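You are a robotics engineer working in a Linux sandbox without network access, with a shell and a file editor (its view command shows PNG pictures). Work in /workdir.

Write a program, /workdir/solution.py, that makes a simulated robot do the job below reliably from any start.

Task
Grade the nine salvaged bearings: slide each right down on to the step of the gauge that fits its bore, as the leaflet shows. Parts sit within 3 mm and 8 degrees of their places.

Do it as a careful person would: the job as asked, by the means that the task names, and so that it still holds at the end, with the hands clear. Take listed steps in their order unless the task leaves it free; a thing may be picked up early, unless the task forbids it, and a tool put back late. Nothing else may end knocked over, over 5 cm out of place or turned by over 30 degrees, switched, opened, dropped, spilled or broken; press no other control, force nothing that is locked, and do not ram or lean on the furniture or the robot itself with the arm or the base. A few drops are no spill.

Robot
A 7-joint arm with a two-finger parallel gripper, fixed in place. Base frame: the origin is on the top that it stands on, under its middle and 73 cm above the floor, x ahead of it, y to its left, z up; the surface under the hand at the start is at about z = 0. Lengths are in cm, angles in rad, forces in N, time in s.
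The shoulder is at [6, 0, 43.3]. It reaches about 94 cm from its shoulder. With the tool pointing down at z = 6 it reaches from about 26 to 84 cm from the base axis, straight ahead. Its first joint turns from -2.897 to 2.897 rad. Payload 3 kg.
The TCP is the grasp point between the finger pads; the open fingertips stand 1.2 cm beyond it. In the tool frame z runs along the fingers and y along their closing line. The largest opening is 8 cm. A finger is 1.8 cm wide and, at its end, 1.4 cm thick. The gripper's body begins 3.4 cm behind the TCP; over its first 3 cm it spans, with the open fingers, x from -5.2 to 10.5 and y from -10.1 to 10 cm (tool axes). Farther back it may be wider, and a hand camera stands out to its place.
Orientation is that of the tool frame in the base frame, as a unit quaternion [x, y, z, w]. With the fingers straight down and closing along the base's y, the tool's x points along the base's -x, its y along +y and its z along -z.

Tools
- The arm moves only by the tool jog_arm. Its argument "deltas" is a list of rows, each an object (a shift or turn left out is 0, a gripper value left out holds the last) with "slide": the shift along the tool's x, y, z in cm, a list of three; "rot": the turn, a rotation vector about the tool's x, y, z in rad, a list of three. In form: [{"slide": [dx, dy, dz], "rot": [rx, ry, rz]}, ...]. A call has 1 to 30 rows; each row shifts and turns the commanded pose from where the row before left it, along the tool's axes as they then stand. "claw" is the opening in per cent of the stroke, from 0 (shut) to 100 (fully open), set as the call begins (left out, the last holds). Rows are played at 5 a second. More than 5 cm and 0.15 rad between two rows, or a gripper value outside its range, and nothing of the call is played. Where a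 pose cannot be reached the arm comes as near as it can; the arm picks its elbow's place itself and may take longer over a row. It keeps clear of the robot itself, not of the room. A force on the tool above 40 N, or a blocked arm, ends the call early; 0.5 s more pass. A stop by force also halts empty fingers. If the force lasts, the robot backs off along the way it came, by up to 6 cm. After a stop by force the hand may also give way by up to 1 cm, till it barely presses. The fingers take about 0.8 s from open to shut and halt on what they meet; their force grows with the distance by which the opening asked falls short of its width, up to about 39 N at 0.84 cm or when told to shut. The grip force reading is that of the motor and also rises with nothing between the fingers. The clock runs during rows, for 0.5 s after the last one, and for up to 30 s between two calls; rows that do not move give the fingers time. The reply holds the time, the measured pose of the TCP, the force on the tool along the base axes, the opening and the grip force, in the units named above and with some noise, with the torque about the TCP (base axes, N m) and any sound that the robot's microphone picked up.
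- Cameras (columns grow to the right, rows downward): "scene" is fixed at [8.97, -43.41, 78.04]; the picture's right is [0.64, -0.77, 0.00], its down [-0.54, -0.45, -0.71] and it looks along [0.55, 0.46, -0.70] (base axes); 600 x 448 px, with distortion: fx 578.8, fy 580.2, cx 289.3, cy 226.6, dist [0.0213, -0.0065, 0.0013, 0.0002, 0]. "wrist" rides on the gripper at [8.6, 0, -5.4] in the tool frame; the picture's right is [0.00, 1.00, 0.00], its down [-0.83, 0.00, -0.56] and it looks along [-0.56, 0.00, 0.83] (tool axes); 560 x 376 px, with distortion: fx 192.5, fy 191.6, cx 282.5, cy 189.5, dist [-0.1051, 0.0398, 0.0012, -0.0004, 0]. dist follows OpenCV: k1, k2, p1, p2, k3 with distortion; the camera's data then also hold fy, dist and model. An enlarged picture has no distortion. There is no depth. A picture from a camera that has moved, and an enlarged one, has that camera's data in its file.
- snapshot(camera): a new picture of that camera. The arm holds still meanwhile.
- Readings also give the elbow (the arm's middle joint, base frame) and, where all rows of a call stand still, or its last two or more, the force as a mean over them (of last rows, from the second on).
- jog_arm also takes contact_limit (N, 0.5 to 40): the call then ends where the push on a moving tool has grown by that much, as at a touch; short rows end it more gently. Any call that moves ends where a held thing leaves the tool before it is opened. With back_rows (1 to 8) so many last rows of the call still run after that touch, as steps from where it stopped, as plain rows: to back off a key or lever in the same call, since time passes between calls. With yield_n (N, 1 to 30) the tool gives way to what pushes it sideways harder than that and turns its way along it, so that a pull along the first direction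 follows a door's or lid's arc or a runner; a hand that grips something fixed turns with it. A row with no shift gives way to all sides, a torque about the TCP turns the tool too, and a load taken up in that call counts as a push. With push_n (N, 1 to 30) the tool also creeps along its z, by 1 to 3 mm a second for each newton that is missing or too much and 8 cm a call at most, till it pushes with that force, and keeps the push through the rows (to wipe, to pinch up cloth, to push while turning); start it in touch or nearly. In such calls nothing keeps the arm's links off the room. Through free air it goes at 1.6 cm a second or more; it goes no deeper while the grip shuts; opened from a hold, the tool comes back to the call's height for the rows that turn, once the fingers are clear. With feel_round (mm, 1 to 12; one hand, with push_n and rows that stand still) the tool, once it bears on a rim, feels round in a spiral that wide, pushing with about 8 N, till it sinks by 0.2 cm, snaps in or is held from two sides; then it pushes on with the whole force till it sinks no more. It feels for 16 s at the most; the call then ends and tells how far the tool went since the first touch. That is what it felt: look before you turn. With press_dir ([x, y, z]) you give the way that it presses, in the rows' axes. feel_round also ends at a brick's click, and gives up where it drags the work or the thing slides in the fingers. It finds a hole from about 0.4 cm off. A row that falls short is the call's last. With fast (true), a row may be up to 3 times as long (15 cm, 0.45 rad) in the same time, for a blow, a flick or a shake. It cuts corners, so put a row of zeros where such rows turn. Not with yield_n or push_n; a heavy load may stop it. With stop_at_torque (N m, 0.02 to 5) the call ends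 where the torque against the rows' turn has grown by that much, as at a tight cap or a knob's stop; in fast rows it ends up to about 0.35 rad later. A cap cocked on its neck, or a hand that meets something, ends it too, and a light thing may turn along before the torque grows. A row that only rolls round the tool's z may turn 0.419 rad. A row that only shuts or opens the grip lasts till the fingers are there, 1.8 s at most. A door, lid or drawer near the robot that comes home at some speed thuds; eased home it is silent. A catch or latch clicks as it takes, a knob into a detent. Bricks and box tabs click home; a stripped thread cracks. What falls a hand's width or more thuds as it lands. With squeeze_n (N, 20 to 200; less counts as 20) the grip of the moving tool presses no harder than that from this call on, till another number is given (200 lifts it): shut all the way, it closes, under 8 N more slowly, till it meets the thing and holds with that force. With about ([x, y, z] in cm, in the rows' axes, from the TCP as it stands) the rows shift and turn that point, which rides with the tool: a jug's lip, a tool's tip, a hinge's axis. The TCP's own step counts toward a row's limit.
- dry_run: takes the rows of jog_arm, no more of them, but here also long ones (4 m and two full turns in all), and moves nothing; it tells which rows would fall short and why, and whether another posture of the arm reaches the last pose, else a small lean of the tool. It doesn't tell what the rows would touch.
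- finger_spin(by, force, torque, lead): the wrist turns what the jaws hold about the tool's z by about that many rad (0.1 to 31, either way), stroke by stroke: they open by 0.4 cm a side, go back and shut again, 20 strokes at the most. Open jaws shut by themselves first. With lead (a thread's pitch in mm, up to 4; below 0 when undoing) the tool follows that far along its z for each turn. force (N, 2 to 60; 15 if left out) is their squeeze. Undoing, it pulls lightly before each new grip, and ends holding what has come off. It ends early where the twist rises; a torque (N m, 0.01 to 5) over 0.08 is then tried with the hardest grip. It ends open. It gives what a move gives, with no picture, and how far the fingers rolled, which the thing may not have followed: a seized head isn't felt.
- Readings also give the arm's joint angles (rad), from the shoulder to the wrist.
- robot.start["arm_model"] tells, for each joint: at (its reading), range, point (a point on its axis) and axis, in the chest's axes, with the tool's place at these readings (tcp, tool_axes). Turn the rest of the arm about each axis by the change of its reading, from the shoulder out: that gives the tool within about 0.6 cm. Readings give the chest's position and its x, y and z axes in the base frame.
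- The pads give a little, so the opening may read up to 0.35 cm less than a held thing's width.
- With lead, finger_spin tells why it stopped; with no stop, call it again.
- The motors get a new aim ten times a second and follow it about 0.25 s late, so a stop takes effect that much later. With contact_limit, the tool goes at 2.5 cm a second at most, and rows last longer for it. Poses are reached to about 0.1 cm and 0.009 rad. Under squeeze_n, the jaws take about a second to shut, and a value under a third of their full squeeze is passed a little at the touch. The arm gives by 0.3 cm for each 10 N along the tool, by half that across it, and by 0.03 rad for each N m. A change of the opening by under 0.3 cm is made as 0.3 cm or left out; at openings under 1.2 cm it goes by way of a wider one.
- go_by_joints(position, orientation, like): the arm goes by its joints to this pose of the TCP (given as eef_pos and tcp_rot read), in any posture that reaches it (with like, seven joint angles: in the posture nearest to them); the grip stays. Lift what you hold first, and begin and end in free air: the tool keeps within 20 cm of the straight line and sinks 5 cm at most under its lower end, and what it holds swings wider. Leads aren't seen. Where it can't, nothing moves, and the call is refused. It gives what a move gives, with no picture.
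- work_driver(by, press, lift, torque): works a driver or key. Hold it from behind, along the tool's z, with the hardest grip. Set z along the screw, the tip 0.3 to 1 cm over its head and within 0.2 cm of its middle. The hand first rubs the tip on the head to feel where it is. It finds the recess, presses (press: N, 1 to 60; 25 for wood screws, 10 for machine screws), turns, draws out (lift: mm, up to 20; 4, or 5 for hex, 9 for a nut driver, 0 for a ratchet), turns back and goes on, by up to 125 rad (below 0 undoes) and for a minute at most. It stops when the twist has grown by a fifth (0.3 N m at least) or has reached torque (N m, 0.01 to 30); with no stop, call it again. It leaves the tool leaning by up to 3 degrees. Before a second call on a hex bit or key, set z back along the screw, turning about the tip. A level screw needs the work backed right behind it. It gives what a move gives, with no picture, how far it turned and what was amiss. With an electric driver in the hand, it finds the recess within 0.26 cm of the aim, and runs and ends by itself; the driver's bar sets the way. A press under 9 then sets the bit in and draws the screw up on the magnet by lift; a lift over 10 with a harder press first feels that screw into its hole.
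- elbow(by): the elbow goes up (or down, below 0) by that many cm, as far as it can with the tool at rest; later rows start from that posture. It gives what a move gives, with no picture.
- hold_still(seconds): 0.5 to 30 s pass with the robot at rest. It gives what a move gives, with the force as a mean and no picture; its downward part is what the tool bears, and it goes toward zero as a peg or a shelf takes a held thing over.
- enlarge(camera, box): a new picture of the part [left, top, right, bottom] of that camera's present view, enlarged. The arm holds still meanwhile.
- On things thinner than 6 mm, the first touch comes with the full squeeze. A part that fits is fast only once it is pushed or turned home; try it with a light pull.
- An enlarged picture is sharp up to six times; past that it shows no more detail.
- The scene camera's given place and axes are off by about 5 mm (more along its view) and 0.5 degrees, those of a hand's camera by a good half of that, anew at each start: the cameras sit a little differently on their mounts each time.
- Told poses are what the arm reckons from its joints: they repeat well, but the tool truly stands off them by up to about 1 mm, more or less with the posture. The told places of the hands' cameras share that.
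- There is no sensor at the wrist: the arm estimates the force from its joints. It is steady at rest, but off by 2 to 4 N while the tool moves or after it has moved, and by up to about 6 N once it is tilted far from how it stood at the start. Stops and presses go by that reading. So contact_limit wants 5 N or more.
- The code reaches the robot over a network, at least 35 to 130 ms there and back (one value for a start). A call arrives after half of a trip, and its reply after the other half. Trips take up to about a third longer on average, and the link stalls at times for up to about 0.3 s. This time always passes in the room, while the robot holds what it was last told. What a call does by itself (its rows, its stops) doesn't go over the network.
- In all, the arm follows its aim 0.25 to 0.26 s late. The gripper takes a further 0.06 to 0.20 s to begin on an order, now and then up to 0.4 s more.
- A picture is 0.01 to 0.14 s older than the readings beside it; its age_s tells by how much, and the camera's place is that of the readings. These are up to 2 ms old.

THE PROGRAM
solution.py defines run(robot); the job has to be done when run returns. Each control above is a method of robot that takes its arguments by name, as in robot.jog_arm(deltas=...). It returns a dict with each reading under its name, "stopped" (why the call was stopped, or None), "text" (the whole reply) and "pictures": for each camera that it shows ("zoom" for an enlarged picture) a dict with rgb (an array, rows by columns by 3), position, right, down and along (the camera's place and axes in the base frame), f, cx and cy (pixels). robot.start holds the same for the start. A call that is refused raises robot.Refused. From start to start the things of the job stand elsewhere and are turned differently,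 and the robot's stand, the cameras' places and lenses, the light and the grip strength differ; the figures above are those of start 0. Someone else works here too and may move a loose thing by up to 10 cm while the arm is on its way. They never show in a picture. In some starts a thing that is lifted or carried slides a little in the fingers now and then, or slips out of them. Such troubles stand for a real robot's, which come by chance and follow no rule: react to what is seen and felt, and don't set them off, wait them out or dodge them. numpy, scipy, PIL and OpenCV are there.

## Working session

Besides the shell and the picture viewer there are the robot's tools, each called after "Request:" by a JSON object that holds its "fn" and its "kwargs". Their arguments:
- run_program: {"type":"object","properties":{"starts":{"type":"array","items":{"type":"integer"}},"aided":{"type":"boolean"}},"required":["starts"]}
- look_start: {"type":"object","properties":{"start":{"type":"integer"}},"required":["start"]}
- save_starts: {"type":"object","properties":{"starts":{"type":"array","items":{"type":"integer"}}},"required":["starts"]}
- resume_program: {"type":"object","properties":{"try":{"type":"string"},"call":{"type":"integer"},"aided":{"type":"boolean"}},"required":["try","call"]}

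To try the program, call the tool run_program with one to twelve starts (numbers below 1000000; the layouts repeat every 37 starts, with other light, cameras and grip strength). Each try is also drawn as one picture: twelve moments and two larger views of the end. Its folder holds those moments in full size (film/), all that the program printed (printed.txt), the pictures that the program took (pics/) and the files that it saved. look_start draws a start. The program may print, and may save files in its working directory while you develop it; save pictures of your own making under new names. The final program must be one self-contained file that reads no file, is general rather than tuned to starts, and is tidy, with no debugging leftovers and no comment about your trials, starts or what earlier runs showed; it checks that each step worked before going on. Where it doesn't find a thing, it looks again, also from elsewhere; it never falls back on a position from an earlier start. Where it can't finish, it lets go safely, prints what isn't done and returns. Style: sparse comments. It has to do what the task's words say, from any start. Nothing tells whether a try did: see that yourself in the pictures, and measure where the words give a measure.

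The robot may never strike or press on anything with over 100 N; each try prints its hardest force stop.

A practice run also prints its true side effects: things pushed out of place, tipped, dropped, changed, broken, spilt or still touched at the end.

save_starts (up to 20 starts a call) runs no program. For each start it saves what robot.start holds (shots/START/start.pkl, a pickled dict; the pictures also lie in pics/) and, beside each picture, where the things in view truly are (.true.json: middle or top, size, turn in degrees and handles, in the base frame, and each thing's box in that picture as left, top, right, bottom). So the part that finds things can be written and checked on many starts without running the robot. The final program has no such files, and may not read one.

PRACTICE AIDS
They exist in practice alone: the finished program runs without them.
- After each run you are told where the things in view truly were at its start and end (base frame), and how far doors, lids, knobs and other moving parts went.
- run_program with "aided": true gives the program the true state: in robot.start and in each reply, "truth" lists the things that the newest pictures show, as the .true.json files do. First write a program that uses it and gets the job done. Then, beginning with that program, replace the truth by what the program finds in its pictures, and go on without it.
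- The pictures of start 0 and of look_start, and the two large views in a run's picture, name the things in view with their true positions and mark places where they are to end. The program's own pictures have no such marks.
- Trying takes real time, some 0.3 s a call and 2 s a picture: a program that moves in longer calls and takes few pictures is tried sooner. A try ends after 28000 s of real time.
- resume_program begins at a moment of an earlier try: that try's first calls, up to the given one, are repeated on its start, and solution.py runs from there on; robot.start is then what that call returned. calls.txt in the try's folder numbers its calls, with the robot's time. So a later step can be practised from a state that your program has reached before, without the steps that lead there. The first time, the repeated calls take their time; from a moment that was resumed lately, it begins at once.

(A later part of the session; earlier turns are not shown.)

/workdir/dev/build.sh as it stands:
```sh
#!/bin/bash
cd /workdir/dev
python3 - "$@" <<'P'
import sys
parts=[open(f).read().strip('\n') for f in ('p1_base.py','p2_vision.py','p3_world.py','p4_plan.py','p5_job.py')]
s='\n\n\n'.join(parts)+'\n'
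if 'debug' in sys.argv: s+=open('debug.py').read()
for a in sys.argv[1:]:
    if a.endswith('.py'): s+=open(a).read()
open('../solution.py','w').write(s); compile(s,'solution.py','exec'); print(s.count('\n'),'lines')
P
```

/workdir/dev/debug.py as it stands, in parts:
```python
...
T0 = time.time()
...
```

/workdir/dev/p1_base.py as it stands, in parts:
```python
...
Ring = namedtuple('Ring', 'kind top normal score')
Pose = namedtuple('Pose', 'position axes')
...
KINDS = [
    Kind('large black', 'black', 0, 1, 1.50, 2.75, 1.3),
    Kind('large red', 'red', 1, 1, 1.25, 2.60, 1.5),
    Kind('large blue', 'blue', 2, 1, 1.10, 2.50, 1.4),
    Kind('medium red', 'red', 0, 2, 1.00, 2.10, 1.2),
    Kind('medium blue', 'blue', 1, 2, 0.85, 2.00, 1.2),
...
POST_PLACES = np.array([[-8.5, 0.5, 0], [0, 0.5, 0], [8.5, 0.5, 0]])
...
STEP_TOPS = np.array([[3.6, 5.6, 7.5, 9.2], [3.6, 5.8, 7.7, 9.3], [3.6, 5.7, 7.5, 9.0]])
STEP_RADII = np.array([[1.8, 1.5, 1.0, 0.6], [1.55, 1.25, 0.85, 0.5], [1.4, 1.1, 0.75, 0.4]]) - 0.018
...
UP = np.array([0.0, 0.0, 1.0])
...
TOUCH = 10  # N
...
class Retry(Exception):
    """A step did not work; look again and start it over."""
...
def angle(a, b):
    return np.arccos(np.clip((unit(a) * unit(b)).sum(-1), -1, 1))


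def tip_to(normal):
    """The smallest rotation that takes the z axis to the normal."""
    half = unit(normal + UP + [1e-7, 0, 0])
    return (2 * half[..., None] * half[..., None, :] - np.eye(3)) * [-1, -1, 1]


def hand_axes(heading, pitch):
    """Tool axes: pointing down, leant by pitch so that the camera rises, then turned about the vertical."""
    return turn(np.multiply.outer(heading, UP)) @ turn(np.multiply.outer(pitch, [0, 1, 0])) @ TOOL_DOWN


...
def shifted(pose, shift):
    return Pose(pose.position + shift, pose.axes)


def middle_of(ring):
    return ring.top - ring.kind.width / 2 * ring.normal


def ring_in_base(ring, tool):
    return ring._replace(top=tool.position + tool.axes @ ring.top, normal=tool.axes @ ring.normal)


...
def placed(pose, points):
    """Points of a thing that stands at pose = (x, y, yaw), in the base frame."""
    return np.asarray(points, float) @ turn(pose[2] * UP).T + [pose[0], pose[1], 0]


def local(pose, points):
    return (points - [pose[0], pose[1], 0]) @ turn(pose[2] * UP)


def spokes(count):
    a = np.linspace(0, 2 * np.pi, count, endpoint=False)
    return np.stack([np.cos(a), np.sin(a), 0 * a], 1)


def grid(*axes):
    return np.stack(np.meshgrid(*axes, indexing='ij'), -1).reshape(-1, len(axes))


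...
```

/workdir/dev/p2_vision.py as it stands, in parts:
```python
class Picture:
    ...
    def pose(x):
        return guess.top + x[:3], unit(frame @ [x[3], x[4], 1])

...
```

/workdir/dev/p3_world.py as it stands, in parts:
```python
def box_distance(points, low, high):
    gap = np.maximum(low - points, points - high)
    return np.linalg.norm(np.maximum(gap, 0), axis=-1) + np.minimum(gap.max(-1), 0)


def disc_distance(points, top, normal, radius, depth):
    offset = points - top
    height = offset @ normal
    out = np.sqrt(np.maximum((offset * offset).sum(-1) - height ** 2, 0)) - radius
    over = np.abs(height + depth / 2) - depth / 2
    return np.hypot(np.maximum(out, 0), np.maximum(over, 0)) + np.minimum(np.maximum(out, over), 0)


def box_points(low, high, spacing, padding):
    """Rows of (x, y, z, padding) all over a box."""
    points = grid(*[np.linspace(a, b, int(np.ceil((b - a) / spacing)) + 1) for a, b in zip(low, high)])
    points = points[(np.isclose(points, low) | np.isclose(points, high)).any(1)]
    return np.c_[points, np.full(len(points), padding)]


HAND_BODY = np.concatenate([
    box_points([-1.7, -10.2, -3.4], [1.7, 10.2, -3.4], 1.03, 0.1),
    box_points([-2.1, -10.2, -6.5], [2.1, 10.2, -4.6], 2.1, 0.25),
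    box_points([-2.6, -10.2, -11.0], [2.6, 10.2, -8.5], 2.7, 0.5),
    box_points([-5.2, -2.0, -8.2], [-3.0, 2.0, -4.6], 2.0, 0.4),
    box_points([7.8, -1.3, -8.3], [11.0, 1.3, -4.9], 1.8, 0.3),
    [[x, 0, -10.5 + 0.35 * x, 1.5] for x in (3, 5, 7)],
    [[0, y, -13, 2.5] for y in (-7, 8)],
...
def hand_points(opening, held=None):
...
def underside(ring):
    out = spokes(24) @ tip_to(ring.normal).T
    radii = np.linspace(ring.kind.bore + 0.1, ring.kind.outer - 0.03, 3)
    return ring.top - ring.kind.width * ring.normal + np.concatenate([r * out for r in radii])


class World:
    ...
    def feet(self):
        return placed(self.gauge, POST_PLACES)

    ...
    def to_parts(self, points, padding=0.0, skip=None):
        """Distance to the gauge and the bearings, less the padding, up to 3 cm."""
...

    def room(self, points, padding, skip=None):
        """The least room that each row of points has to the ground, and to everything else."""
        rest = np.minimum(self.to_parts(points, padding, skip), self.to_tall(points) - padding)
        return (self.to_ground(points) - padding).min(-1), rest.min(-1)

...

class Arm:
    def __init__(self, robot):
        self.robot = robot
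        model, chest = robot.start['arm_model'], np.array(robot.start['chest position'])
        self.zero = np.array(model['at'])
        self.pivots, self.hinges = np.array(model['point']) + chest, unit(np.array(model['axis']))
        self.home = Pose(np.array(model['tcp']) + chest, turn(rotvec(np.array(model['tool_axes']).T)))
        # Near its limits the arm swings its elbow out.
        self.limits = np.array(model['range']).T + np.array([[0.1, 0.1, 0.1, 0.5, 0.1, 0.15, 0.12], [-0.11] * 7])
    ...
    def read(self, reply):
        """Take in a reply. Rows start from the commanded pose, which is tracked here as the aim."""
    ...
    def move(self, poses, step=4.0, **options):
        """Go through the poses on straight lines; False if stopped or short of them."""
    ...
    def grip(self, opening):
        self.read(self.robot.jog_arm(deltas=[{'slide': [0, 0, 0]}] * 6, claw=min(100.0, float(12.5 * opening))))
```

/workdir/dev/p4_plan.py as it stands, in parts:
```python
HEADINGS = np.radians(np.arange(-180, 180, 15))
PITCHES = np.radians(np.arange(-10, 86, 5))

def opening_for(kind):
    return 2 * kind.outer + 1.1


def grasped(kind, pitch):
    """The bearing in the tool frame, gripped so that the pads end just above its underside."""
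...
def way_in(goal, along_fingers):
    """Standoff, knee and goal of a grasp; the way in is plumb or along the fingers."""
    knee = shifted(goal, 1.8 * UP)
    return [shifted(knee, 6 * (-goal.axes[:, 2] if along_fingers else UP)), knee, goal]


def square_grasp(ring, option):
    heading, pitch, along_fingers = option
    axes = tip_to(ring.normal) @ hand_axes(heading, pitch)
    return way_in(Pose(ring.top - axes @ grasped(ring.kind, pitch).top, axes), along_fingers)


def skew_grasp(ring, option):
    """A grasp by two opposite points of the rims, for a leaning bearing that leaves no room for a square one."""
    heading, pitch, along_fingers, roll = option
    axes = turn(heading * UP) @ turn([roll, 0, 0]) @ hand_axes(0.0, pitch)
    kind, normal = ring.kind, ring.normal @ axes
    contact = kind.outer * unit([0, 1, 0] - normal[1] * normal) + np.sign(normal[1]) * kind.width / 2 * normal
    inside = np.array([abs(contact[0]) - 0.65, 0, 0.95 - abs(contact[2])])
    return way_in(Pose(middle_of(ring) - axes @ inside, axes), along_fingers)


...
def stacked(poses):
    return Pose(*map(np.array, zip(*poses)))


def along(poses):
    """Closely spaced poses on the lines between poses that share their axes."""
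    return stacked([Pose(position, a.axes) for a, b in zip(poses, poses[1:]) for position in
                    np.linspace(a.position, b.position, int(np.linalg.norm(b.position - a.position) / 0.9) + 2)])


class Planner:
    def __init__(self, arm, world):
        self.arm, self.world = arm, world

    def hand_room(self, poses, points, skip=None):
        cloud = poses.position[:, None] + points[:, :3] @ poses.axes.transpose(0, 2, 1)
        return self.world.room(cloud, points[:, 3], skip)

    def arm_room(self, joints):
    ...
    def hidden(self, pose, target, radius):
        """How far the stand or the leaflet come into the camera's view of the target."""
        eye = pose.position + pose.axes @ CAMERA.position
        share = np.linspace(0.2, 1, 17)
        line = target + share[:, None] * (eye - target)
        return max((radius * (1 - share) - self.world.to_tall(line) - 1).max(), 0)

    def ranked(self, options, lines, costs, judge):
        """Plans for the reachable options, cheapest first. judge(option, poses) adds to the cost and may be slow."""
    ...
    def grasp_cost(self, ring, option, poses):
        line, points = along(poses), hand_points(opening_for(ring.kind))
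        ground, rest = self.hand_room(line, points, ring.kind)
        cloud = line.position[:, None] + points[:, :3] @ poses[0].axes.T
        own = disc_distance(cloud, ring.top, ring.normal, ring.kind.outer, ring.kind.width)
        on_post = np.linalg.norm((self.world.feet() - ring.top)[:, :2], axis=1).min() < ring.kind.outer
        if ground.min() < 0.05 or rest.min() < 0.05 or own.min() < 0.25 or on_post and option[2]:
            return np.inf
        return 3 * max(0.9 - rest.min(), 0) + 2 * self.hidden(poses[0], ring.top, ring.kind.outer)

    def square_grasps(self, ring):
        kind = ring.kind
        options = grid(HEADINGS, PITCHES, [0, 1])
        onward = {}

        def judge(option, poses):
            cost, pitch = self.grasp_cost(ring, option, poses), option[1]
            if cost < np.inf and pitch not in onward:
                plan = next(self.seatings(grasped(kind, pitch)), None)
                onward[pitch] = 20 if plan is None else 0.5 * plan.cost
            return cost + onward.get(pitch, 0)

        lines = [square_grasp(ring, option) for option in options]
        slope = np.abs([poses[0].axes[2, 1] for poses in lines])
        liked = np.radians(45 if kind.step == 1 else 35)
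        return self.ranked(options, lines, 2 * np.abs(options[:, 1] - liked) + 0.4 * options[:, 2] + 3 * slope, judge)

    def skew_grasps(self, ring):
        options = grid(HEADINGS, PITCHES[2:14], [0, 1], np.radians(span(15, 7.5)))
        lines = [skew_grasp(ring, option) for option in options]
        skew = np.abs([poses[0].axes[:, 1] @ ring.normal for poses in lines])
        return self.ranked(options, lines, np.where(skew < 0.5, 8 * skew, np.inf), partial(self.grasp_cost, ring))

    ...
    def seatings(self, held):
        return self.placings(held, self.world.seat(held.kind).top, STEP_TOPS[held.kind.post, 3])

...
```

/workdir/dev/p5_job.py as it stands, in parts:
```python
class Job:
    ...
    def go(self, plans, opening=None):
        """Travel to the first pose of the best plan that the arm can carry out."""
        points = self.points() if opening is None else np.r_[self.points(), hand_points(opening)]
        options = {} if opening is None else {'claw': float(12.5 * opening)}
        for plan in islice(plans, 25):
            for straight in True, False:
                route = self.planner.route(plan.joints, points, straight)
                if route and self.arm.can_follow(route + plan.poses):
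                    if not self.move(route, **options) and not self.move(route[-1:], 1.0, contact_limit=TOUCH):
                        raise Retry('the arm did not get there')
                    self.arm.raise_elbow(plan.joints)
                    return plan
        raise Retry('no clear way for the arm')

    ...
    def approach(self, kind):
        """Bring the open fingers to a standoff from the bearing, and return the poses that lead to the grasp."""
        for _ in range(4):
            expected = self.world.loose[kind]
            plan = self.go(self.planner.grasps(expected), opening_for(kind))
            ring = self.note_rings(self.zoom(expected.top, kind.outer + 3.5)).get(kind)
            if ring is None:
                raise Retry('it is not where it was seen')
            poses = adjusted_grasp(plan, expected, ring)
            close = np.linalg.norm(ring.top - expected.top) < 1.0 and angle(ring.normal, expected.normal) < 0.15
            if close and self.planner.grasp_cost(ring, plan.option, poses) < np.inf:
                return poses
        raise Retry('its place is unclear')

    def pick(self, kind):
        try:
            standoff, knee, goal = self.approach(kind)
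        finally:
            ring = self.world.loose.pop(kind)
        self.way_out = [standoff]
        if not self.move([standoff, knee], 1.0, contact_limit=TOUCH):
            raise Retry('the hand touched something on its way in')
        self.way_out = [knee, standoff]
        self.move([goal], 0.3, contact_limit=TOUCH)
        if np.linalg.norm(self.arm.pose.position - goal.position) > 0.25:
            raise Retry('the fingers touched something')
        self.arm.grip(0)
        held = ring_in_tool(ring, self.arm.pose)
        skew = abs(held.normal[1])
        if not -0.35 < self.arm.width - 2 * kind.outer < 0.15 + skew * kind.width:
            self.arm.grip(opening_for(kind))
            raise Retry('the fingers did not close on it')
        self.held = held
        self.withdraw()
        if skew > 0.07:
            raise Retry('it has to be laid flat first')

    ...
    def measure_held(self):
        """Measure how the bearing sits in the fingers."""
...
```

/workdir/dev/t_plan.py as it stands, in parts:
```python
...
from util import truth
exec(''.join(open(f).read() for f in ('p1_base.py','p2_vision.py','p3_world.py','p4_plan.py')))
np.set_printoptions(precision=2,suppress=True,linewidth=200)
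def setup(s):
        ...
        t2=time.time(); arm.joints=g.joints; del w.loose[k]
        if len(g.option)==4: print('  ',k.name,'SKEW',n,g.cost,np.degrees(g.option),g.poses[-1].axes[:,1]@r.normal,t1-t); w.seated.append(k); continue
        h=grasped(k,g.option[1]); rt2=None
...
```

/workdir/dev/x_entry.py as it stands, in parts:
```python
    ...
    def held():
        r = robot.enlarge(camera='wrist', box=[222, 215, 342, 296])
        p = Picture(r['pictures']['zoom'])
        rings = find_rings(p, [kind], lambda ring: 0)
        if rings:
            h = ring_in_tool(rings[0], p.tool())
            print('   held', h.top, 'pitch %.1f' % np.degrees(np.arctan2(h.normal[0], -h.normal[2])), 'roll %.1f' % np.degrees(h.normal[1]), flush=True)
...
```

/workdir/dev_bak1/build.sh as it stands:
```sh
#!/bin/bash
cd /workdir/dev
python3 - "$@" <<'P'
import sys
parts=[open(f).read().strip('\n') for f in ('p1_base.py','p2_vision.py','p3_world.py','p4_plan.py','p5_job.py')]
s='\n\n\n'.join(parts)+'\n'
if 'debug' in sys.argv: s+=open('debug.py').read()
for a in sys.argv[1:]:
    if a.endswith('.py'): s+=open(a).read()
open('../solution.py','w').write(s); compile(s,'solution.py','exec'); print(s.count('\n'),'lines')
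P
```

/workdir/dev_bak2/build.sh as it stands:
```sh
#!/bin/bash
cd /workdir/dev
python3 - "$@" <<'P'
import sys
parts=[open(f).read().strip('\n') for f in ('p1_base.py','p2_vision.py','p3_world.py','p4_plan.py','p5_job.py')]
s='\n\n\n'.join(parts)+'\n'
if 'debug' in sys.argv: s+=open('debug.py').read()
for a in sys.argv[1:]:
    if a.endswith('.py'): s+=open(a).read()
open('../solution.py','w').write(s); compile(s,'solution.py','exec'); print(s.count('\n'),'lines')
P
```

View /workdir/runs/018_start36/film.png

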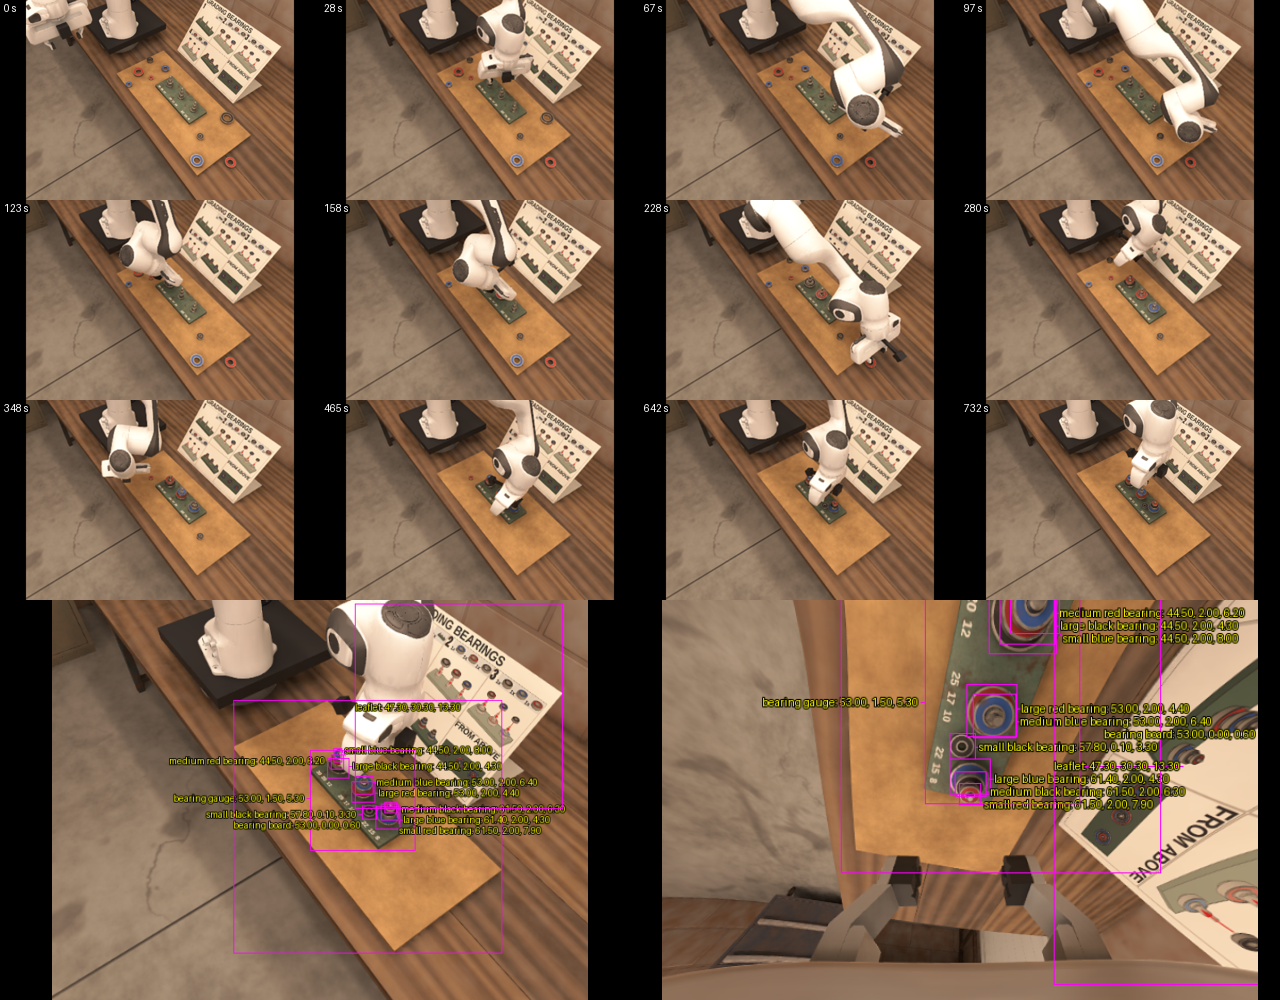

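```bash
cd /workdir; rm -rf dev_bak3; cp -r dev dev_bak3; cd dev; python - <<'E'
def sub(f,a,b):
    s=open(f).read(); assert s.count(a)==1,(f,a,s.count(a)); open(f,'w').write(s.replace(a,b))
sub('p3_world.py',"""HAND_BODY = np.concatenate([
    box_points([-1.7, -10.2, -3.4], [1.7, 10.2, -3.4], 1.03, 0.1),
    box_points([-2.1, -10.2, -6.5], [2.1, 10.2, -4.6], 2.1, 0.25),
    box_points([-2.6, -10.2, -11.0], [2.6, 10.2, -8.5], 2.7, 0.5),
    box_points([-5.2, -2.0, -8.2], [-3.0, 2.0, -4.6], 2.0, 0.4),
    box_points([7.8, -1.3, -8.3], [11.0, 1.3, -4.9], 1.8, 0.3),
""","""# Corners, point spacing and padding of the gripper's body, the plug on its back and the camera.
HAND_BOXES = [
    ([-1.7, -10.2, -3.4], [1.7, 10.2, -3.4], 1.03, 0.1),
    ([-2.1, -10.2, -6.5], [2.1, 10.2, -4.6], 2.1, 0.25),
    ([-2.6, -10.2, -11.0], [2.6, 10.2, -8.5], 2.7, 0.5),
    ([-5.2, -2.0, -8.2], [-3.0, 2.0, -4.6], 2.0, 0.4),
    ([7.8, -1.3, -8.3], [11.0, 1.3, -4.9], 1.8, 0.3),
]
HAND_BODY = np.concatenate([
    *[box_points(*box) for box in HAND_BOXES],
""")
sub('p3_world.py',"""    def room(self, points, padding, skip=None):""","""    def to_tips(self, poses):
        \"\"\"Distance from the gripper's body to the posts' thin ends, which could pass between its points.\"\"\"
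        if self.gauge is None:
            return np.inf
        radii = np.tile(STEP_RADII[:, 3], 6)
        centres = np.concatenate([self.feet() + np.outer(STEP_TOPS[:, 3] - STEP_RADII[:, 3] - down, UP) for down in 0.4 * np.arange(6)])
        centres = (centres - poses.position[:, None]) @ poses.axes
        return np.min([box_distance(centres, low, high) - radii for low, high, *_ in HAND_BOXES], axis=(0, 2)) - 0.2

    def room(self, points, padding, skip=None):""")
sub('p4_plan.py',"""        return self.world.room(cloud, points[:, 3], skip)
""","""        ground, rest = self.world.room(cloud, points[:, 3], skip)
        return ground, np.minimum(rest, self.world.to_tips(poses))
""")
sub('p4_plan.py',"""def opening_for(kind):
    return 2 * kind.outer + 1.1


def grasped""","""def opening_for(kind, aside=0.0):
    return 2 * (kind.outer + abs(aside)) + 1.1


@cache
def grasped""")
sub('p4_plan.py',"""    heading, pitch, along_fingers = option
    axes = tip_to(ring.normal) @ hand_axes(heading, pitch)
    return way_in(Pose(ring.top - axes @ grasped(ring.kind, pitch).top, axes), along_fingers)
""","""    \"\"\"A grasp across the bearing. If the hand comes down aside of it, the closing fingers draw it to their middle.\"\"\"
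    heading, pitch, along_fingers, aside = option
    axes = tip_to(ring.normal) @ hand_axes(heading, pitch)
    return way_in(Pose(ring.top - axes @ (grasped(ring.kind, pitch).top + [0, aside, 0]), axes), along_fingers)
""")
sub('p4_plan.py',"heading, pitch, along_fingers, roll = option","heading, pitch, along_fingers, _, roll = option")
sub('p4_plan.py',"grid(HEADINGS, PITCHES[2:14], [0, 1], np","grid(HEADINGS, PITCHES[2:14], [0, 1], [0], np")
sub('p4_plan.py',"""        self.arm, self.world = arm, world

""","""        self.arm, self.world = arm, world
        self.failed_grasps = []

""")
sub('p4_plan.py',"""        line, points = along(poses), hand_points(opening_for(ring.kind))
        ground, rest = self.hand_room(line, points, ring.kind)
        cloud = line.position[:, None] + points[:, :3] @ poses[0].axes.T
        own = disc_distance(cloud, ring.top, ring.normal, ring.kind.outer, ring.kind.width)
        on_post = np.linalg.norm((self.world.feet() - ring.top)[:, :2], axis=1).min() < ring.kind.outer
        if ground.min() < 0.05 or rest.min() < 0.05 or own.min() < 0.25 or on_post and option[2]:
            return np.inf
        return 3 * max(0.9 - rest.min(), 0) + 2 * self.hidden(poses[0], ring.top, ring.kind.outer)
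""","""        kind, goal, (along_fingers, aside) = ring.kind, poses[-1], option[2:4]
        line, points = along(poses), hand_points(opening_for(kind, aside))
        ground, rest = self.hand_room(line, points, kind)
        own = disc_distance(line.position[:, None] + points[:, :3] @ goal.axes.T, ring.top, ring.normal, kind.outer, kind.width)
        on_post = np.linalg.norm((self.world.feet() - ring.top)[:, :2], axis=1).min() < kind.outer
        if ground.min() < 0.05 or rest.min() < 0.05 or own.min() < 0.25 or on_post and along_fingers:
            return np.inf
        if aside and not self.can_draw(ring, aside, goal):
            return np.inf
        repeats = sum(np.linalg.norm(goal.position - failed.position) < 1 and np.linalg.norm(goal.axes - failed.axes) < 0.5
                      for failed in self.failed_grasps)
        return 3 * max(0.9 - rest.min(), 0) + 2 * self.hidden(poses[0], ring.top, kind.outer) + 3 * repeats

    def can_draw(self, ring, aside, goal):
        \"\"\"Whether the closing fingers and the bearing between them have a free way.\"\"\"
        for share in 0.3, 0.65, 1:
            rim = underside(ring) + ring.kind.width / 2 * ring.normal - share * aside * goal.axes[:, 1]
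            room = self.hand_room(stacked([goal]), hand_points(opening_for(ring.kind, (1 - share) * aside)), ring.kind)
            if np.min(room) < 0.05 or min(self.world.room(rim, 0.0, ring.kind)) < -0.2:
                return False
        return True
""")
sub('p4_plan.py',"options = grid(HEADINGS, PITCHES, [0, 1])","options = grid(HEADINGS, PITCHES, [0, 1], np.array([0, -0.5, 0.5]) * (8 - opening_for(kind)))")
sub('p4_plan.py',"""        return self.ranked(options, lines, 2 * np.abs(options[:, 1] - liked) + 0.4 * options[:, 2] + 3 * slope, judge)""",
"""        costs = 2 * np.abs(options[:, 1] - liked) + 0.4 * options[:, 2] + 2 * (options[:, 3] != 0) + 3 * slope
        return self.ranked(options, lines, costs, judge)""")
sub('p5_job.py','''and return the poses that lead to the grasp."""''','''and return the plan for the grasp."""''')
sub('p5_job.py',"""                return poses
""","""                return plan._replace(poses=poses)
""")
sub('p5_job.py',"""            standoff, knee, goal = self.approach(kind)
        finally:
            ring = self.world.loose.pop(kind)
        self.way_out = [standoff]
        if not self.move([standoff, knee], 1.0, contact_limit=TOUCH):
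""","""            plan = self.approach(kind)
        finally:
            ring = self.world.loose.pop(kind)
        (standoff, knee, goal), opening = plan.poses, opening_for(kind, plan.option[3])
        self.planner.failed_grasps.append(goal)
        self.way_out = [standoff]
        if not self.move([standoff, knee], 1.0, contact_limit=TOUCH, claw=claw_for(opening)):
""")
sub('p5_job.py',"""            self.arm.grip(opening_for(kind))
            raise Retry('the fingers did not close on it')
        self.held = held
""","""            self.arm.grip(opening)
            raise Retry('the fingers did not close on it')
        self.planner.failed_grasps.pop()
        self.held = held._replace(top=held.top - middle_of(held) * [0, 1, 0])
""")
sub('p5_job.py',"{'claw': float(12.5 * opening)}","{'claw': claw_for(opening)}")
sub('p3_world.py',"claw=min(100.0, float(12.5 * opening))","claw=claw_for(opening)")
sub('p3_world.py',"""class Arm:""","""def claw_for(opening):
    return min(100.0, float(12.5 * opening))


class Arm:""")
E
sed -i 's/if len(g.option)==4/if len(g.option)==5/' t_plan.py
cat > t_mc2.py <<'E'
from t_plan import *
rng=np.random.default_rng(int(sys.argv[1])); T0=time.time()
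while time.time()-T0<float(sys.argv[2]):
    s=int(rng.integers(37))
    try: arm,w,P=setup(s)
    except Exception as e: continue
    ki=int(rng.integers(9)); k=KINDS[ki]
    for o in KINDS[:ki]: w.loose.pop(o,None); w.seated.append(o)
    w.loose.pop(k,None)
    for _ in range(2000):
        l=np.array([rng.uniform(-8,8),rng.uniform(-3.5,4.5),2.8+k.width])
        r=Ring(k,placed(w.gauge,l),UP,1)
        if w.to_parts(underside(r)+0.4*UP).min()>0.05 and w.to_parts(underside(r)+k.width*UP).min()>0.0 and np.linalg.norm((POST_PLACES-l)[:,:2],axis=1).min()>2: break
    else: continue
    w.loose[k]=r; t=time.time()
    g=next(P.square_grasps(r),None)
    print(s,k.name,'loc',l[:2],'NONE' if g is None else ('%.1f'%g.cost,np.degrees(g.option[:2]-[w.gauge[2],0]).round(),g.option[2:]),'%.0fs'%(time.time()-t),flush=True)
E
(OMP_NUM_THREADS=1 python t_mc2.py 1 420 > /tmp/mc1.txt 2>&1 &) ; OMP_NUM_THREADS=1 timeout 570 python t_mc2.py 2 420 > /tmp/mc2.txt 2>&1; cat /tmp/mc1.txt /tmp/mc2.txt | grep -v missing | sed 's/array//g'
```

```text
17 medium blue loc [-3.84  3.22] ('5.1', ([-195.,    0.]), ([0., 0.])) 31s
21 medium blue loc [-4.94 -2.85] ('3.8', ([-15.,  15.]), ([0., 0.])) 20s
8 small black loc [5.78 3.51] ('4.5', ([150.,   0.]), ([0., 0.])) 27s
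11 medium blue loc [-3.62 -3.44] ('3.5', ([ 0., 10.]), ([0., 0.])) 16s
31 medium black loc [3.52 3.18] ('3.6', ([15., 15.]), ([0., 0.])) 15s
36 large blue loc [4.88 4.21] ('3.8', ([75., 45.]), ([0., 0.])) 23s
33 large red loc [-4.86  4.47] ('3.5', ([60., 45.]), ([0., 0.])) 26s
2 large blue loc [-3.89 -2.91] ('6.3', ([ 0., 15.]), ([0., 0.])) 36s
33 large blue loc [ 5.55 -2.5 ] ('6.4', ([0., 5.]), ([0., 0.])) 32s
35 small blue loc [-4.29  3.23] ('4.2', ([15., 10.]), ([0., 0.])) 20s
21 medium red loc [-3.14  4.49] ('3.8', ([-15.,  10.]), ([0., 0.])) 18s
14 large blue loc [ 7.02 -3.32] ('3.3', ([-75.,  45.]), ([0., 0.])) 19s
3 large red loc [-1.83 -3.34] ('4.1', ([-75.,  45.]), ([0., 0.])) 29s
13 large black loc [-2.93 -3.33] ('4.0', ([-75.,  45.]), ([0., 0.])) 25s
21 small black loc [ 1.86 -3.24] ('3.5', ([-75.,  35.]), ([0., 0.])) 16s
22 small black loc [4.59 3.82] ('3.6', ([ 0., 15.]), ([0., 0.])) 15s
1 small blue loc [ 4.08 -2.98] ('3.4', ([ 0., 20.]), ([0., 0.])) 15s
23 large red loc [ 5.4  -3.05] ('4.0', ([-90.,  45.]), ([0., 0.])) 28s
30 large blue loc [ 5.33 -2.7 ] ('6.6', ([0., 5.]), ([0., 0.])) 38s
10 medium blue loc [-2.91 -3.11] ('4.5', ([-90.,   0.]), ([0., 0.])) 28s
27 medium red loc [-3.43  3.78] ('4.0', ([ 0., 10.]), ([0., 0.])) 18s
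17 small red loc [6.45 3.44] ('5.9', ([-30.,  10.]), ([ 0.  , -2.25])) 28s
9 small black loc [4.87 3.09] ('4.4', ([165., -10.]), ([0., 0.])) 26s
27 medium blue loc [ 3.16 -2.8 ] ('4.1', ([-30.,   5.]), ([0., 0.])) 23s
26 medium blue loc [-4.14 -2.27] ('4.3', ([-15.,   5.]), ([0., 0.])) 24s
34 medium red loc [3.79 3.56] ('3.4', ([15., 15.]), ([0., 0.])) 15s
29 large red loc [5.27 4.2 ] ('3.7', ([75., 45.]), ([0., 0.])) 24s
27 large black loc [4.63 2.32] ('7.6', ([165., -10.]), ([0., 0.])) 31s
20 small red loc [-3.67  2.22] ('6.2', ([165.,   0.]), ([0.  , 2.25])) 31s
8 large blue loc [-3.76 -3.41] ('6.3', ([ 0., 10.]), ([0., 0.])) 34s
1 small red loc [1.56 4.41] ('3.3', ([75., 35.]), ([0., 0.])) 14s
32 small red loc [-4.3  -2.98] ('4.4', ([-180.,   -5.]), ([0., 0.])) 24s
7 large red loc [ 3.74 -3.03] ('4.1', ([-75.,  45.]), ([0., 0.])) 30s
33 large blue loc [4.47 3.2 ] ('6.3', ([15., 10.]), ([0., 0.])) 31s
```

```bash
cd /workdir/dev; python - <<'E'
def sub(f,a,b):
    s=open(f).read(); assert s.count(a)==1,(f,a,s.count(a)); open(f,'w').write(s.replace(a,b))
sub('p4_plan.py',"""        ground, rest = self.hand_room(line, points, kind)
        own =""","""        if np.min(self.hand_room(stacked([goal]), points, kind)) < 0.05:
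            return np.inf
        ground, rest = self.hand_room(line, points, kind)
        own =""")
E
cat > x_drop.py <<'E'

LIMIT = 5000
_slide = Job.slide_on
_dropped = set()
def slide_on(self, kind):
    rng = np.random.default_rng(int(abs(self.world.gauge[0]) * 1e5) + KINDS.index(kind))
    if kind in _dropped or rng.random() > (0.35 if kind.step == 1 else 0.85):
        return _slide(self, kind)
    _dropped.add(kind)
    self.measure_held()
    self.go(self.planner.seatings(self.held))
    self.move([shifted(self.arm.aim, 1.5 * UP)])
    here = ring_in_base(self.held, self.arm.aim).top
    spot = placed(self.world.gauge, [np.clip(POST_PLACES[kind.post, 0] + rng.uniform(-7, 7), -10, 10), rng.uniform(-2, 3), here[2]])
    self.move([shifted(self.arm.aim, spot - here)] * 2)
    d = rng.choice([0, 1.5]) * spokes(8)[rng.integers(8)]
    self.arm.move([shifted(self.arm.aim, i * d) for i in (1, 2, 3)], claw=claw_for(opening_for(kind)))
    self.robot.hold_still(seconds=1.5)
    self.world.last_seen[kind] = self.arm.pose.position * [1, 1, 0]
    self.held = None
    raise Retry('NOTE dropped at %s' % local(self.world.gauge, spot))
Job.slide_on = slide_on
_pick = Job.pick
def pick(self, kind):
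    r = self.world.loose[kind]
    if kind in _dropped: print('   NOTE pick', kind.name, 'local', local(self.world.gauge, middle_of(r)), 'tilt %.0f' % np.degrees(angle(r.normal, UP)), 'score %.2f' % r.score)
    return _pick(self, kind)
Job.pick = pick
E
./build.sh debug x_drop.py
```

```text
1418 lines
```

Request:
{"fn": "run_program", "kwargs": {"starts": [73,38,42,44,46,54,55,60,61,57], "aided": true}}

```text
start 73: the program ran to its end; ended at 800 s after 436 calls; force stops 0; side effects: none; picture: runs/019_start73/film.png
truly, at the start (base frame, cm): large black bearing middle [72.4, 11.6, 1.9], turned -167.0 degrees; medium red bearing middle [86.9, -0.7, 0.6], turned -93.0 degrees; small blue bearing middle [32.5, -13.2, 1.7], turned 133.0 degrees; large red bearing middle [28.8, -5.4, 2.0], turned -101.0 degrees; medium blue bearing middle [34.3, 7.0, 1.8], turned -125.0 degrees; small black bearing middle [72.3, -3.3, 1.7], turned -134.0 degrees; large blue bearing middle [79.3, -11.3, 1.9], turned -94.0 degrees; medium black bearing middle [25.0, 4.0, 1.8], turned 84.0 degrees; small red bearing middle [35.0, -2.2, 1.6], turned 175.0 degrees; leaflet middle [47.3, 30.3, 13.3], turned -1.0 degrees; bearing gauge middle [53.0, 1.5, 5.3], turned 0.0 degrees; bearing board middle [53.0, 0.0, 0.6], turned 0.0 degrees
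truly, at the end (base frame, cm): large black bearing middle [44.5, 2.0, 4.3], turned 164.0 degrees; medium red bearing middle [44.5, 2.0, 6.2], turned -48.0 degrees; small blue bearing middle [44.5, 2.0, 8.0], turned 163.0 degrees; large red bearing middle [53.0, 2.0, 4.4], turned -56.0 degrees; medium blue bearing middle [53.0, 2.0, 6.4], turned -140.0 degrees; small black bearing middle [50.7, -4.7, 2.5], turned -11.0 degrees; large blue bearing middle [61.5, 2.0, 4.3], turned 176.0 degrees; medium black bearing middle [61.5, 2.0, 6.3], turned 54.0 degrees; small red bearing middle [61.5, 2.0, 7.9], turned -25.0 degrees; bearing gauge middle [53.0, 1.5, 5.3], turned 0.0 degrees; bearing board middle [53.0, 0.0, 0.6], turned 0.0 degrees; leaflet middle [47.3, 30.3, 13.3], turned -1.0 degrees

start 38: the program ran to its end; ended at 651 s after 328 calls; force stops 0; side effects: none; picture: runs/019_start38/film.png
truly, at the start (base frame, cm): large black bearing middle [78.9, 17.3, 1.9], turned -77.0 degrees; medium red bearing middle [84.4, -2.8, 1.8], turned 21.0 degrees; small blue bearing middle [36.1, -10.3, 1.3], turned -169.0 degrees; large red bearing middle [28.3, -1.3, 2.0], turned -158.0 degrees; medium blue bearing middle [39.6, 10.1, 1.8], turned -23.0 degrees; small black bearing middle [76.7, 6.3, 1.7], turned 149.0 degrees; large blue bearing middle [75.3, -5.1, 1.9], turned 36.0 degrees; medium black bearing middle [29.6, 19.9, 1.6], turned -169.0 degrees; small red bearing middle [38.8, 1.3, 1.6], turned -155.0 degrees; bearing gauge middle [58.0, 6.5, 5.3], turned 0.0 degrees; bearing board middle [58.0, 5.0, 0.6], turned 0.0 degrees; leaflet middle [57.8, 34.7, 13.3], turned 2.0 degrees
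truly, at the end (base frame, cm): large black bearing middle [49.5, 7.0, 4.3], turned -172.0 degrees; medium red bearing middle [49.5, 7.0, 6.2], turned -145.0 degrees; small blue bearing middle [49.5, 7.0, 8.0], turned -11.0 degrees; large red bearing middle [58.0, 7.0, 4.4], turned -72.0 degrees; medium blue bearing middle [58.0, 7.0, 6.4], turned -175.0 degrees; small black bearing middle [58.0, 7.0, 8.2], turned -127.0 degrees; large blue bearing middle [66.5, 7.0, 4.3], turned -22.0 degrees; medium black bearing middle [66.5, 7.0, 6.3], turned -153.0 degrees; small red bearing middle [66.5, 7.0, 7.9], turned -140.0 degrees; bearing gauge middle [58.0, 6.5, 5.3], turned 0.0 degrees; bearing board middle [58.0, 5.0, 0.6], turned 0.0 degrees; leaflet middle [57.8, 34.7, 13.3], turned 2.0 degrees

start 42: the program ran to its end; ended at 663 s after 340 calls; force stops 0; side effects: none; picture: runs/019_start42/film.png
truly, at the start (base frame, cm): large black bearing middle [77.0, 15.4, 1.9], turned -4.0 degrees; medium red bearing middle [85.6, 2.1, 1.8], turned -56.0 degrees; small blue bearing middle [43.1, -8.5, 1.7], turned 26.0 degrees; large red bearing middle [36.1, -1.7, 2.0], turned -166.0 degrees; medium blue bearing middle [38.7, 17.9, 1.8], turned 80.0 degrees; small black bearing middle [79.4, 6.4, 1.7], turned 175.0 degrees; large blue bearing middle [74.0, -8.7, 1.9], turned 96.0 degrees; medium black bearing middle [31.1, 17.5, 1.8], turned -86.0 degrees; small red bearing middle [41.7, 8.0, 1.6], turned 2.0 degrees; bearing gauge middle [58.0, 6.5, 5.3], turned 0.0 degrees; bearing board middle [58.0, 5.0, 0.6], turned 0.0 degrees; leaflet middle [65.5, 35.2, 13.3], turned 7.0 degrees
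truly, at the end (base frame, cm): large black bearing middle [49.5, 7.0, 4.3], turned 132.0 degrees; medium red bearing middle [49.5, 7.0, 6.2], turned 139.0 degrees; small blue bearing middle [49.5, 7.0, 8.0], turned 25.0 degrees; large red bearing middle [58.0, 7.0, 4.4], turned 90.0 degrees; medium blue bearing middle [58.0, 7.0, 6.4], turned 94.0 degrees; small black bearing middle [58.0, 7.0, 8.2], turned -95.0 degrees; large blue bearing middle [66.5, 7.0, 4.3], turned 112.0 degrees; medium black bearing middle [66.5, 7.0, 6.3], turned -147.0 degrees; small red bearing middle [66.5, 7.0, 7.9], turned -102.0 degrees; bearing gauge middle [58.0, 6.5, 5.3], turned 0.0 degrees; bearing board middle [58.0, 5.0, 0.6], turned 0.0 degrees; leaflet middle [65.5, 35.2, 13.3], turned 7.0 degrees

start 44: the program ran to its end; ended at 1390 s after 717 calls; force stops 0; side effects: bg on the floor; picture: runs/019_start44/film.png
truly, at the start (base frame, cm): large black bearing middle [43.6, 67.0, 1.9], turned 90.0 degrees; medium red bearing middle [56.6, 62.9, 1.8], turned 45.0 degrees; small blue bearing middle [31.1, 25.5, 1.7], turned 45.0 degrees; large red bearing middle [22.8, 26.2, 2.0], turned 131.0 degrees; medium blue bearing middle [21.8, 36.3, 1.8], turned 96.0 degrees; small black bearing middle [53.7, 57.1, 1.7], turned -7.0 degrees; large blue bearing middle [54.9, 48.0, 1.9], turned 66.0 degrees; medium black bearing middle [2.7, 31.3, 0.6], turned -138.0 degrees; small red bearing middle [25.4, 31.8, 1.6], turned 45.0 degrees; bearing gauge middle [36.4, 45.6, 5.3], turned 45.0 degrees; bearing board middle [37.5, 44.6, 0.6], turned 45.0 degrees; leaflet middle [15.9, 65.7, 13.3], turned 49.0 degrees
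truly, at the end (base frame, cm): large black bearing middle [30.0, 39.9, 4.3], turned -76.0 degrees; medium red bearing middle [30.0, 39.9, 6.2], turned -5.0 degrees; small blue bearing middle [30.0, 39.9, 8.0], turned 91.0 degrees; large red bearing middle [36.0, 45.9, 4.4], turned -154.0 degrees; medium blue bearing middle [36.0, 46.0, 6.4], turned -93.0 degrees; small black bearing middle [36.1, 46.0, 8.2], turned -112.0 degrees; large blue bearing middle [42.1, 52.0, 4.3], turned 95.0 degrees; medium black bearing middle [42.1, 52.0, 6.3], turned 116.0 degrees; small red bearing middle [1.7, -24.7, -71.8], turned 24.0 degrees; bearing gauge middle [36.4, 45.6, 5.3], turned 45.0 degrees; bearing board middle [37.5, 44.6, 0.6], turned 45.0 degrees; leaflet middle [15.9, 65.7, 13.3], turned 49.0 degrees

start 46: the program ran to its end; ended at 602 s after 304 calls; force stops 0; side effects: none; picture: runs/019_start46/film.png
truly, at the start (base frame, cm): large black bearing middle [53.3, -46.1, 1.9], turned 70.0 degrees; medium red bearing middle [49.1, -55.1, 1.8], turned 160.0 degrees; small blue bearing middle [13.4, -29.8, 1.7], turned -146.0 degrees; large red bearing middle [9.6, -21.4, 2.0], turned -176.0 degrees; medium blue bearing middle [24.5, -19.4, 1.8], turned -98.0 degrees; small black bearing middle [40.4, -51.8, 1.7], turned 95.0 degrees; large blue bearing middle [38.0, -63.8, 1.9], turned 116.0 degrees; medium black bearing middle [16.5, -11.6, 1.8], turned -9.0 degrees; small red bearing middle [19.0, -23.5, 1.6], turned -79.0 degrees; leaflet middle [52.3, -15.7, 13.3], turned -39.0 degrees; bearing gauge middle [31.5, -36.4, 5.3], turned -45.0 degrees; bearing board middle [30.4, -37.5, 0.6], turned -45.0 degrees
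truly, at the end (base frame, cm): large black bearing middle [25.8, -30.0, 4.3], turned -4.0 degrees; medium red bearing middle [25.8, -30.0, 6.2], turned 85.0 degrees; small blue bearing middle [25.8, -30.0, 8.0], turned -116.0 degrees; large red bearing middle [31.8, -36.0, 4.4], turned 174.0 degrees; medium blue bearing middle [31.8, -36.0, 6.4], turned -113.0 degrees; small black bearing middle [31.8, -36.1, 8.2], turned 95.0 degrees; large blue bearing middle [37.8, -42.1, 4.3], turned 41.0 degrees; medium black bearing middle [37.8, -42.0, 6.3], turned -39.0 degrees; small red bearing middle [37.8, -42.1, 7.9], turned 19.0 degrees; bearing gauge middle [31.5, -36.4, 5.3], turned -45.0 degrees; bearing board middle [30.4, -37.5, 0.6], turned -45.0 degrees; leaflet middle [52.3, -15.7, 13.3], turned -39.0 degrees

start 54: the program ran to its end; ended at 941 s after 382 calls; force stops 0; side effects: none; picture: runs/019_start54/film.png
truly, at the start (base frame, cm): large black bearing middle [14.5, 65.9, 1.9], turned 23.0 degrees; medium red bearing middle [30.1, 74.6, 1.8], turned 177.0 degrees; small blue bearing middle [40.1, 32.5, 1.4], turned 164.0 degrees; large red bearing middle [29.8, 20.9, 2.0], turned -115.0 degrees; medium blue bearing middle [13.9, 30.3, 1.8], turned -94.0 degrees; small black bearing middle [30.1, 66.0, 1.7], turned -69.0 degrees; large blue bearing middle [38.0, 71.5, 1.9], turned -13.0 degrees; medium black bearing middle [21.9, 26.3, 1.8], turned -24.0 degrees; small red bearing middle [33.8, 29.6, 1.6], turned 21.0 degrees; leaflet middle [-3.0, 43.7, 13.3], turned 96.0 degrees; bearing gauge middle [23.5, 48.0, 5.3], turned 90.0 degrees; bearing board middle [25.0, 48.0, 0.6], turned 90.0 degrees
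truly, at the end (base frame, cm): large black bearing middle [23.0, 39.5, 4.3], turned 53.0 degrees; medium red bearing middle [23.0, 39.5, 6.2], turned -23.0 degrees; small blue bearing middle [23.0, 39.5, 8.0], turned 62.0 degrees; large red bearing middle [23.0, 48.0, 4.4], turned -159.0 degrees; medium blue bearing middle [23.0, 48.0, 6.4], turned 145.0 degrees; small black bearing middle [21.0, 44.6, 4.2], turned -10.0 degrees; large blue bearing middle [23.0, 56.5, 4.3], turned 78.0 degrees; medium black bearing middle [23.0, 56.5, 6.3], turned -158.0 degrees; small red bearing middle [23.0, 56.5, 7.9], turned -54.0 degrees; bearing gauge middle [23.5, 48.0, 5.3], turned 90.0 degrees; bearing board middle [25.0, 48.0, 0.6], turned 90.0 degrees; leaflet middle [-3.0, 43.7, 13.3], turned 96.0 degrees

start 55: the program ran to its end; ended at 1133 s after 563 calls; force stops 0; side effects: none; picture: runs/019_start55/film.png
truly, at the start (base frame, cm): large black bearing middle [60.1, -41.7, 1.9], turned -45.0 degrees; medium red bearing middle [65.2, -49.2, 1.8], turned 4.0 degrees; small blue bearing middle [25.5, -28.4, 1.7], turned 82.0 degrees; large red bearing middle [21.8, -13.7, 2.0], turned 50.0 degrees; medium blue bearing middle [34.6, -13.4, 1.8], turned -53.0 degrees; small black bearing middle [53.3, -48.8, 1.7], turned 9.0 degrees; large blue bearing middle [46.5, -51.6, 1.9], turned -109.0 degrees; medium black bearing middle [28.7, -2.0, 1.4], turned -150.0 degrees; small red bearing middle [28.1, -18.0, 1.6], turned 179.0 degrees; bearing gauge middle [42.1, -32.9, 5.3], turned -45.0 degrees; bearing board middle [41.0, -33.9, 0.6], turned -45.0 degrees
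truly, at the end (base frame, cm): large black bearing middle [36.4, -26.5, 4.3], turned 42.0 degrees; medium red bearing middle [36.4, -26.5, 6.2], turned 125.0 degrees; small blue bearing middle [36.4, -26.5, 8.0], turned 85.0 degrees; large red bearing middle [42.4, -32.5, 4.4], turned 169.0 degrees; medium blue bearing middle [42.4, -32.5, 6.4], turned -42.0 degrees; small black bearing middle [42.4, -32.5, 8.2], turned -47.0 degrees; large blue bearing middle [48.4, -38.6, 4.3], turned -30.0 degrees; medium black bearing middle [48.5, -38.5, 6.3], turned 83.0 degrees; small red bearing middle [48.4, -38.5, 7.9], turned 149.0 degrees; bearing gauge middle [42.1, -32.9, 5.3], turned -45.0 degrees; bearing board middle [41.0, -33.9, 0.6], turned -45.0 degrees; leaflet middle [61.4, -14.0, 13.3], turned -49.0 degrees

start 60: the program ran to its end; ended at 1644 s after 793 calls; force stops 0; side effects: bg on the floor; picture: runs/019_start60/film.png
truly, at the start (base frame, cm): large black bearing middle [45.2, 63.6, 1.9], turned 45.0 degrees; medium red bearing middle [53.1, 66.8, 1.8], turned 88.0 degrees; small blue bearing middle [28.2, 24.4, 1.7], turned 121.0 degrees; large red bearing middle [18.9, 24.0, 2.0], turned -80.0 degrees; medium blue bearing middle [13.4, 38.8, 1.8], turned -159.0 degrees; small black bearing middle [58.4, 58.0, 1.7], turned -74.0 degrees; large blue bearing middle [64.2, 51.8, 1.9], turned -21.0 degrees; medium black bearing middle [10.5, 29.4, 1.8], turned 142.0 degrees; small red bearing middle [22.3, 32.2, 1.6], turned 131.0 degrees; bearing gauge middle [36.4, 45.6, 5.3], turned 45.0 degrees; bearing board middle [37.5, 44.6, 0.6], turned 45.0 degrees; leaflet middle [21.5, 70.0, 13.3], turned 45.0 degrees
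truly, at the end (base frame, cm): large black bearing middle [30.0, 39.9, 4.3], turned -30.0 degrees; medium red bearing middle [30.0, 39.9, 6.2], turned 19.0 degrees; small blue bearing middle [30.0, 40.0, 8.0], turned -38.0 degrees; large red bearing middle [36.1, 45.9, 4.4], turned 68.0 degrees; medium blue bearing middle [36.1, 46.0, 6.4], turned -174.0 degrees; large blue bearing middle [42.1, 52.0, 4.3], turned -81.0 degrees; medium black bearing middle [42.1, 52.0, 6.3], turned 6.0 degrees; small red bearing middle [42.1, 52.0, 7.9], turned -169.0 degrees; bearing board middle [37.5, 44.6, 0.6], turned 45.0 degrees; bearing gauge middle [36.4, 45.6, 5.3], turned 45.0 degrees

start 61: the program ran to its end; ended at 952 s after 473 calls; force stops 0; side effects: none; picture: runs/019_start61/film.png
truly, at the start (base frame, cm): large black bearing middle [59.5, 34.1, 1.9], turned -171.0 degrees; medium red bearing middle [71.0, 31.8, 1.8], turned -17.0 degrees; small blue bearing middle [45.9, -1.2, 1.7], turned 119.0 degrees; large red bearing middle [35.7, -3.7, 2.0], turned -92.0 degrees; medium blue bearing middle [32.5, 6.9, 1.8], turned 68.0 degrees; small black bearing middle [65.1, 28.3, 1.7], turned 45.0 degrees; large blue bearing middle [78.6, 20.7, 1.5], turned 55.0 degrees; medium black bearing middle [22.5, -1.4, 0.6], turned -137.0 degrees; small red bearing middle [39.6, 3.5, 1.6], turned 45.0 degrees
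truly, at the end (base frame, cm): large black bearing middle [44.2, 11.7, 4.3], turned -104.0 degrees; medium red bearing middle [44.2, 11.7, 6.2], turned -12.0 degrees; small blue bearing middle [44.2, 11.7, 8.0], turned 155.0 degrees; large red bearing middle [50.2, 17.7, 4.4], turned 107.0 degrees; medium blue bearing middle [50.2, 17.7, 6.4], turned -165.0 degrees; small black bearing middle [50.2, 17.6, 8.2], turned -34.0 degrees; large blue bearing middle [56.2, 23.7, 4.3], turned 137.0 degrees; medium black bearing middle [56.2, 23.7, 6.3], turned 19.0 degrees; small red bearing middle [56.2, 23.7, 7.9], turned 171.0 degrees; bearing gauge middle [50.6, 17.3, 5.3], turned 45.0 degrees; bearing board middle [51.6, 16.3, 0.6], turned 45.0 degrees; leaflet middle [31.2, 40.3, 13.3], turned 43.0 degrees

start 57: the program ran to its end; ended at 679 s after 346 calls; force stops 0; side effects: none; picture: runs/019_start57/film.png
truly, at the start (base frame, cm): large black bearing middle [80.7, 15.0, 1.9], turned -176.0 degrees; medium red bearing middle [87.0, 7.4, 1.8], turned -27.0 degrees; small blue bearing middle [38.9, -5.1, 1.4], turned 1.0 degrees; large red bearing middle [35.3, 6.0, 2.0], turned 74.0 degrees; medium blue bearing middle [45.6, 23.6, 1.8], turned 18.0 degrees; small black bearing middle [79.3, 9.1, 1.7], turned 90.0 degrees; large blue bearing middle [79.7, -4.0, 1.9], turned 13.0 degrees; medium black bearing middle [29.5, 24.5, 0.6], turned -19.0 degrees; small red bearing middle [43.2, 5.9, 1.6], turned 107.0 degrees; bearing gauge middle [63.0, 11.5, 5.3], turned 0.0 degrees; bearing board middle [63.0, 10.0, 0.6], turned 0.0 degrees
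truly, at the end (base frame, cm): large black bearing middle [54.4, 12.0, 4.3], turned 4.0 degrees; medium red bearing middle [54.5, 12.0, 6.2], turned 49.0 degrees; small blue bearing middle [54.5, 12.0, 8.0], turned 164.0 degrees; large red bearing middle [62.9, 12.0, 4.4], turned -70.0 degrees; medium blue bearing middle [63.0, 12.0, 6.4], turned 85.0 degrees; small black bearing middle [63.0, 12.0, 8.2], turned -75.0 degrees; large blue bearing middle [71.4, 12.0, 4.3], turned -17.0 degrees; medium black bearing middle [71.5, 12.0, 6.3], turned 117.0 degrees; small red bearing middle [71.5, 12.0, 7.9], turned 143.0 degrees; bearing gauge middle [63.0, 11.5, 5.3], turned 0.0 degrees; bearing board middle [63.0, 10.0, 0.6], turned 0.0 degrees; leaflet middle [59.5, 40.5, 13.3], turned 6.0 degrees
```

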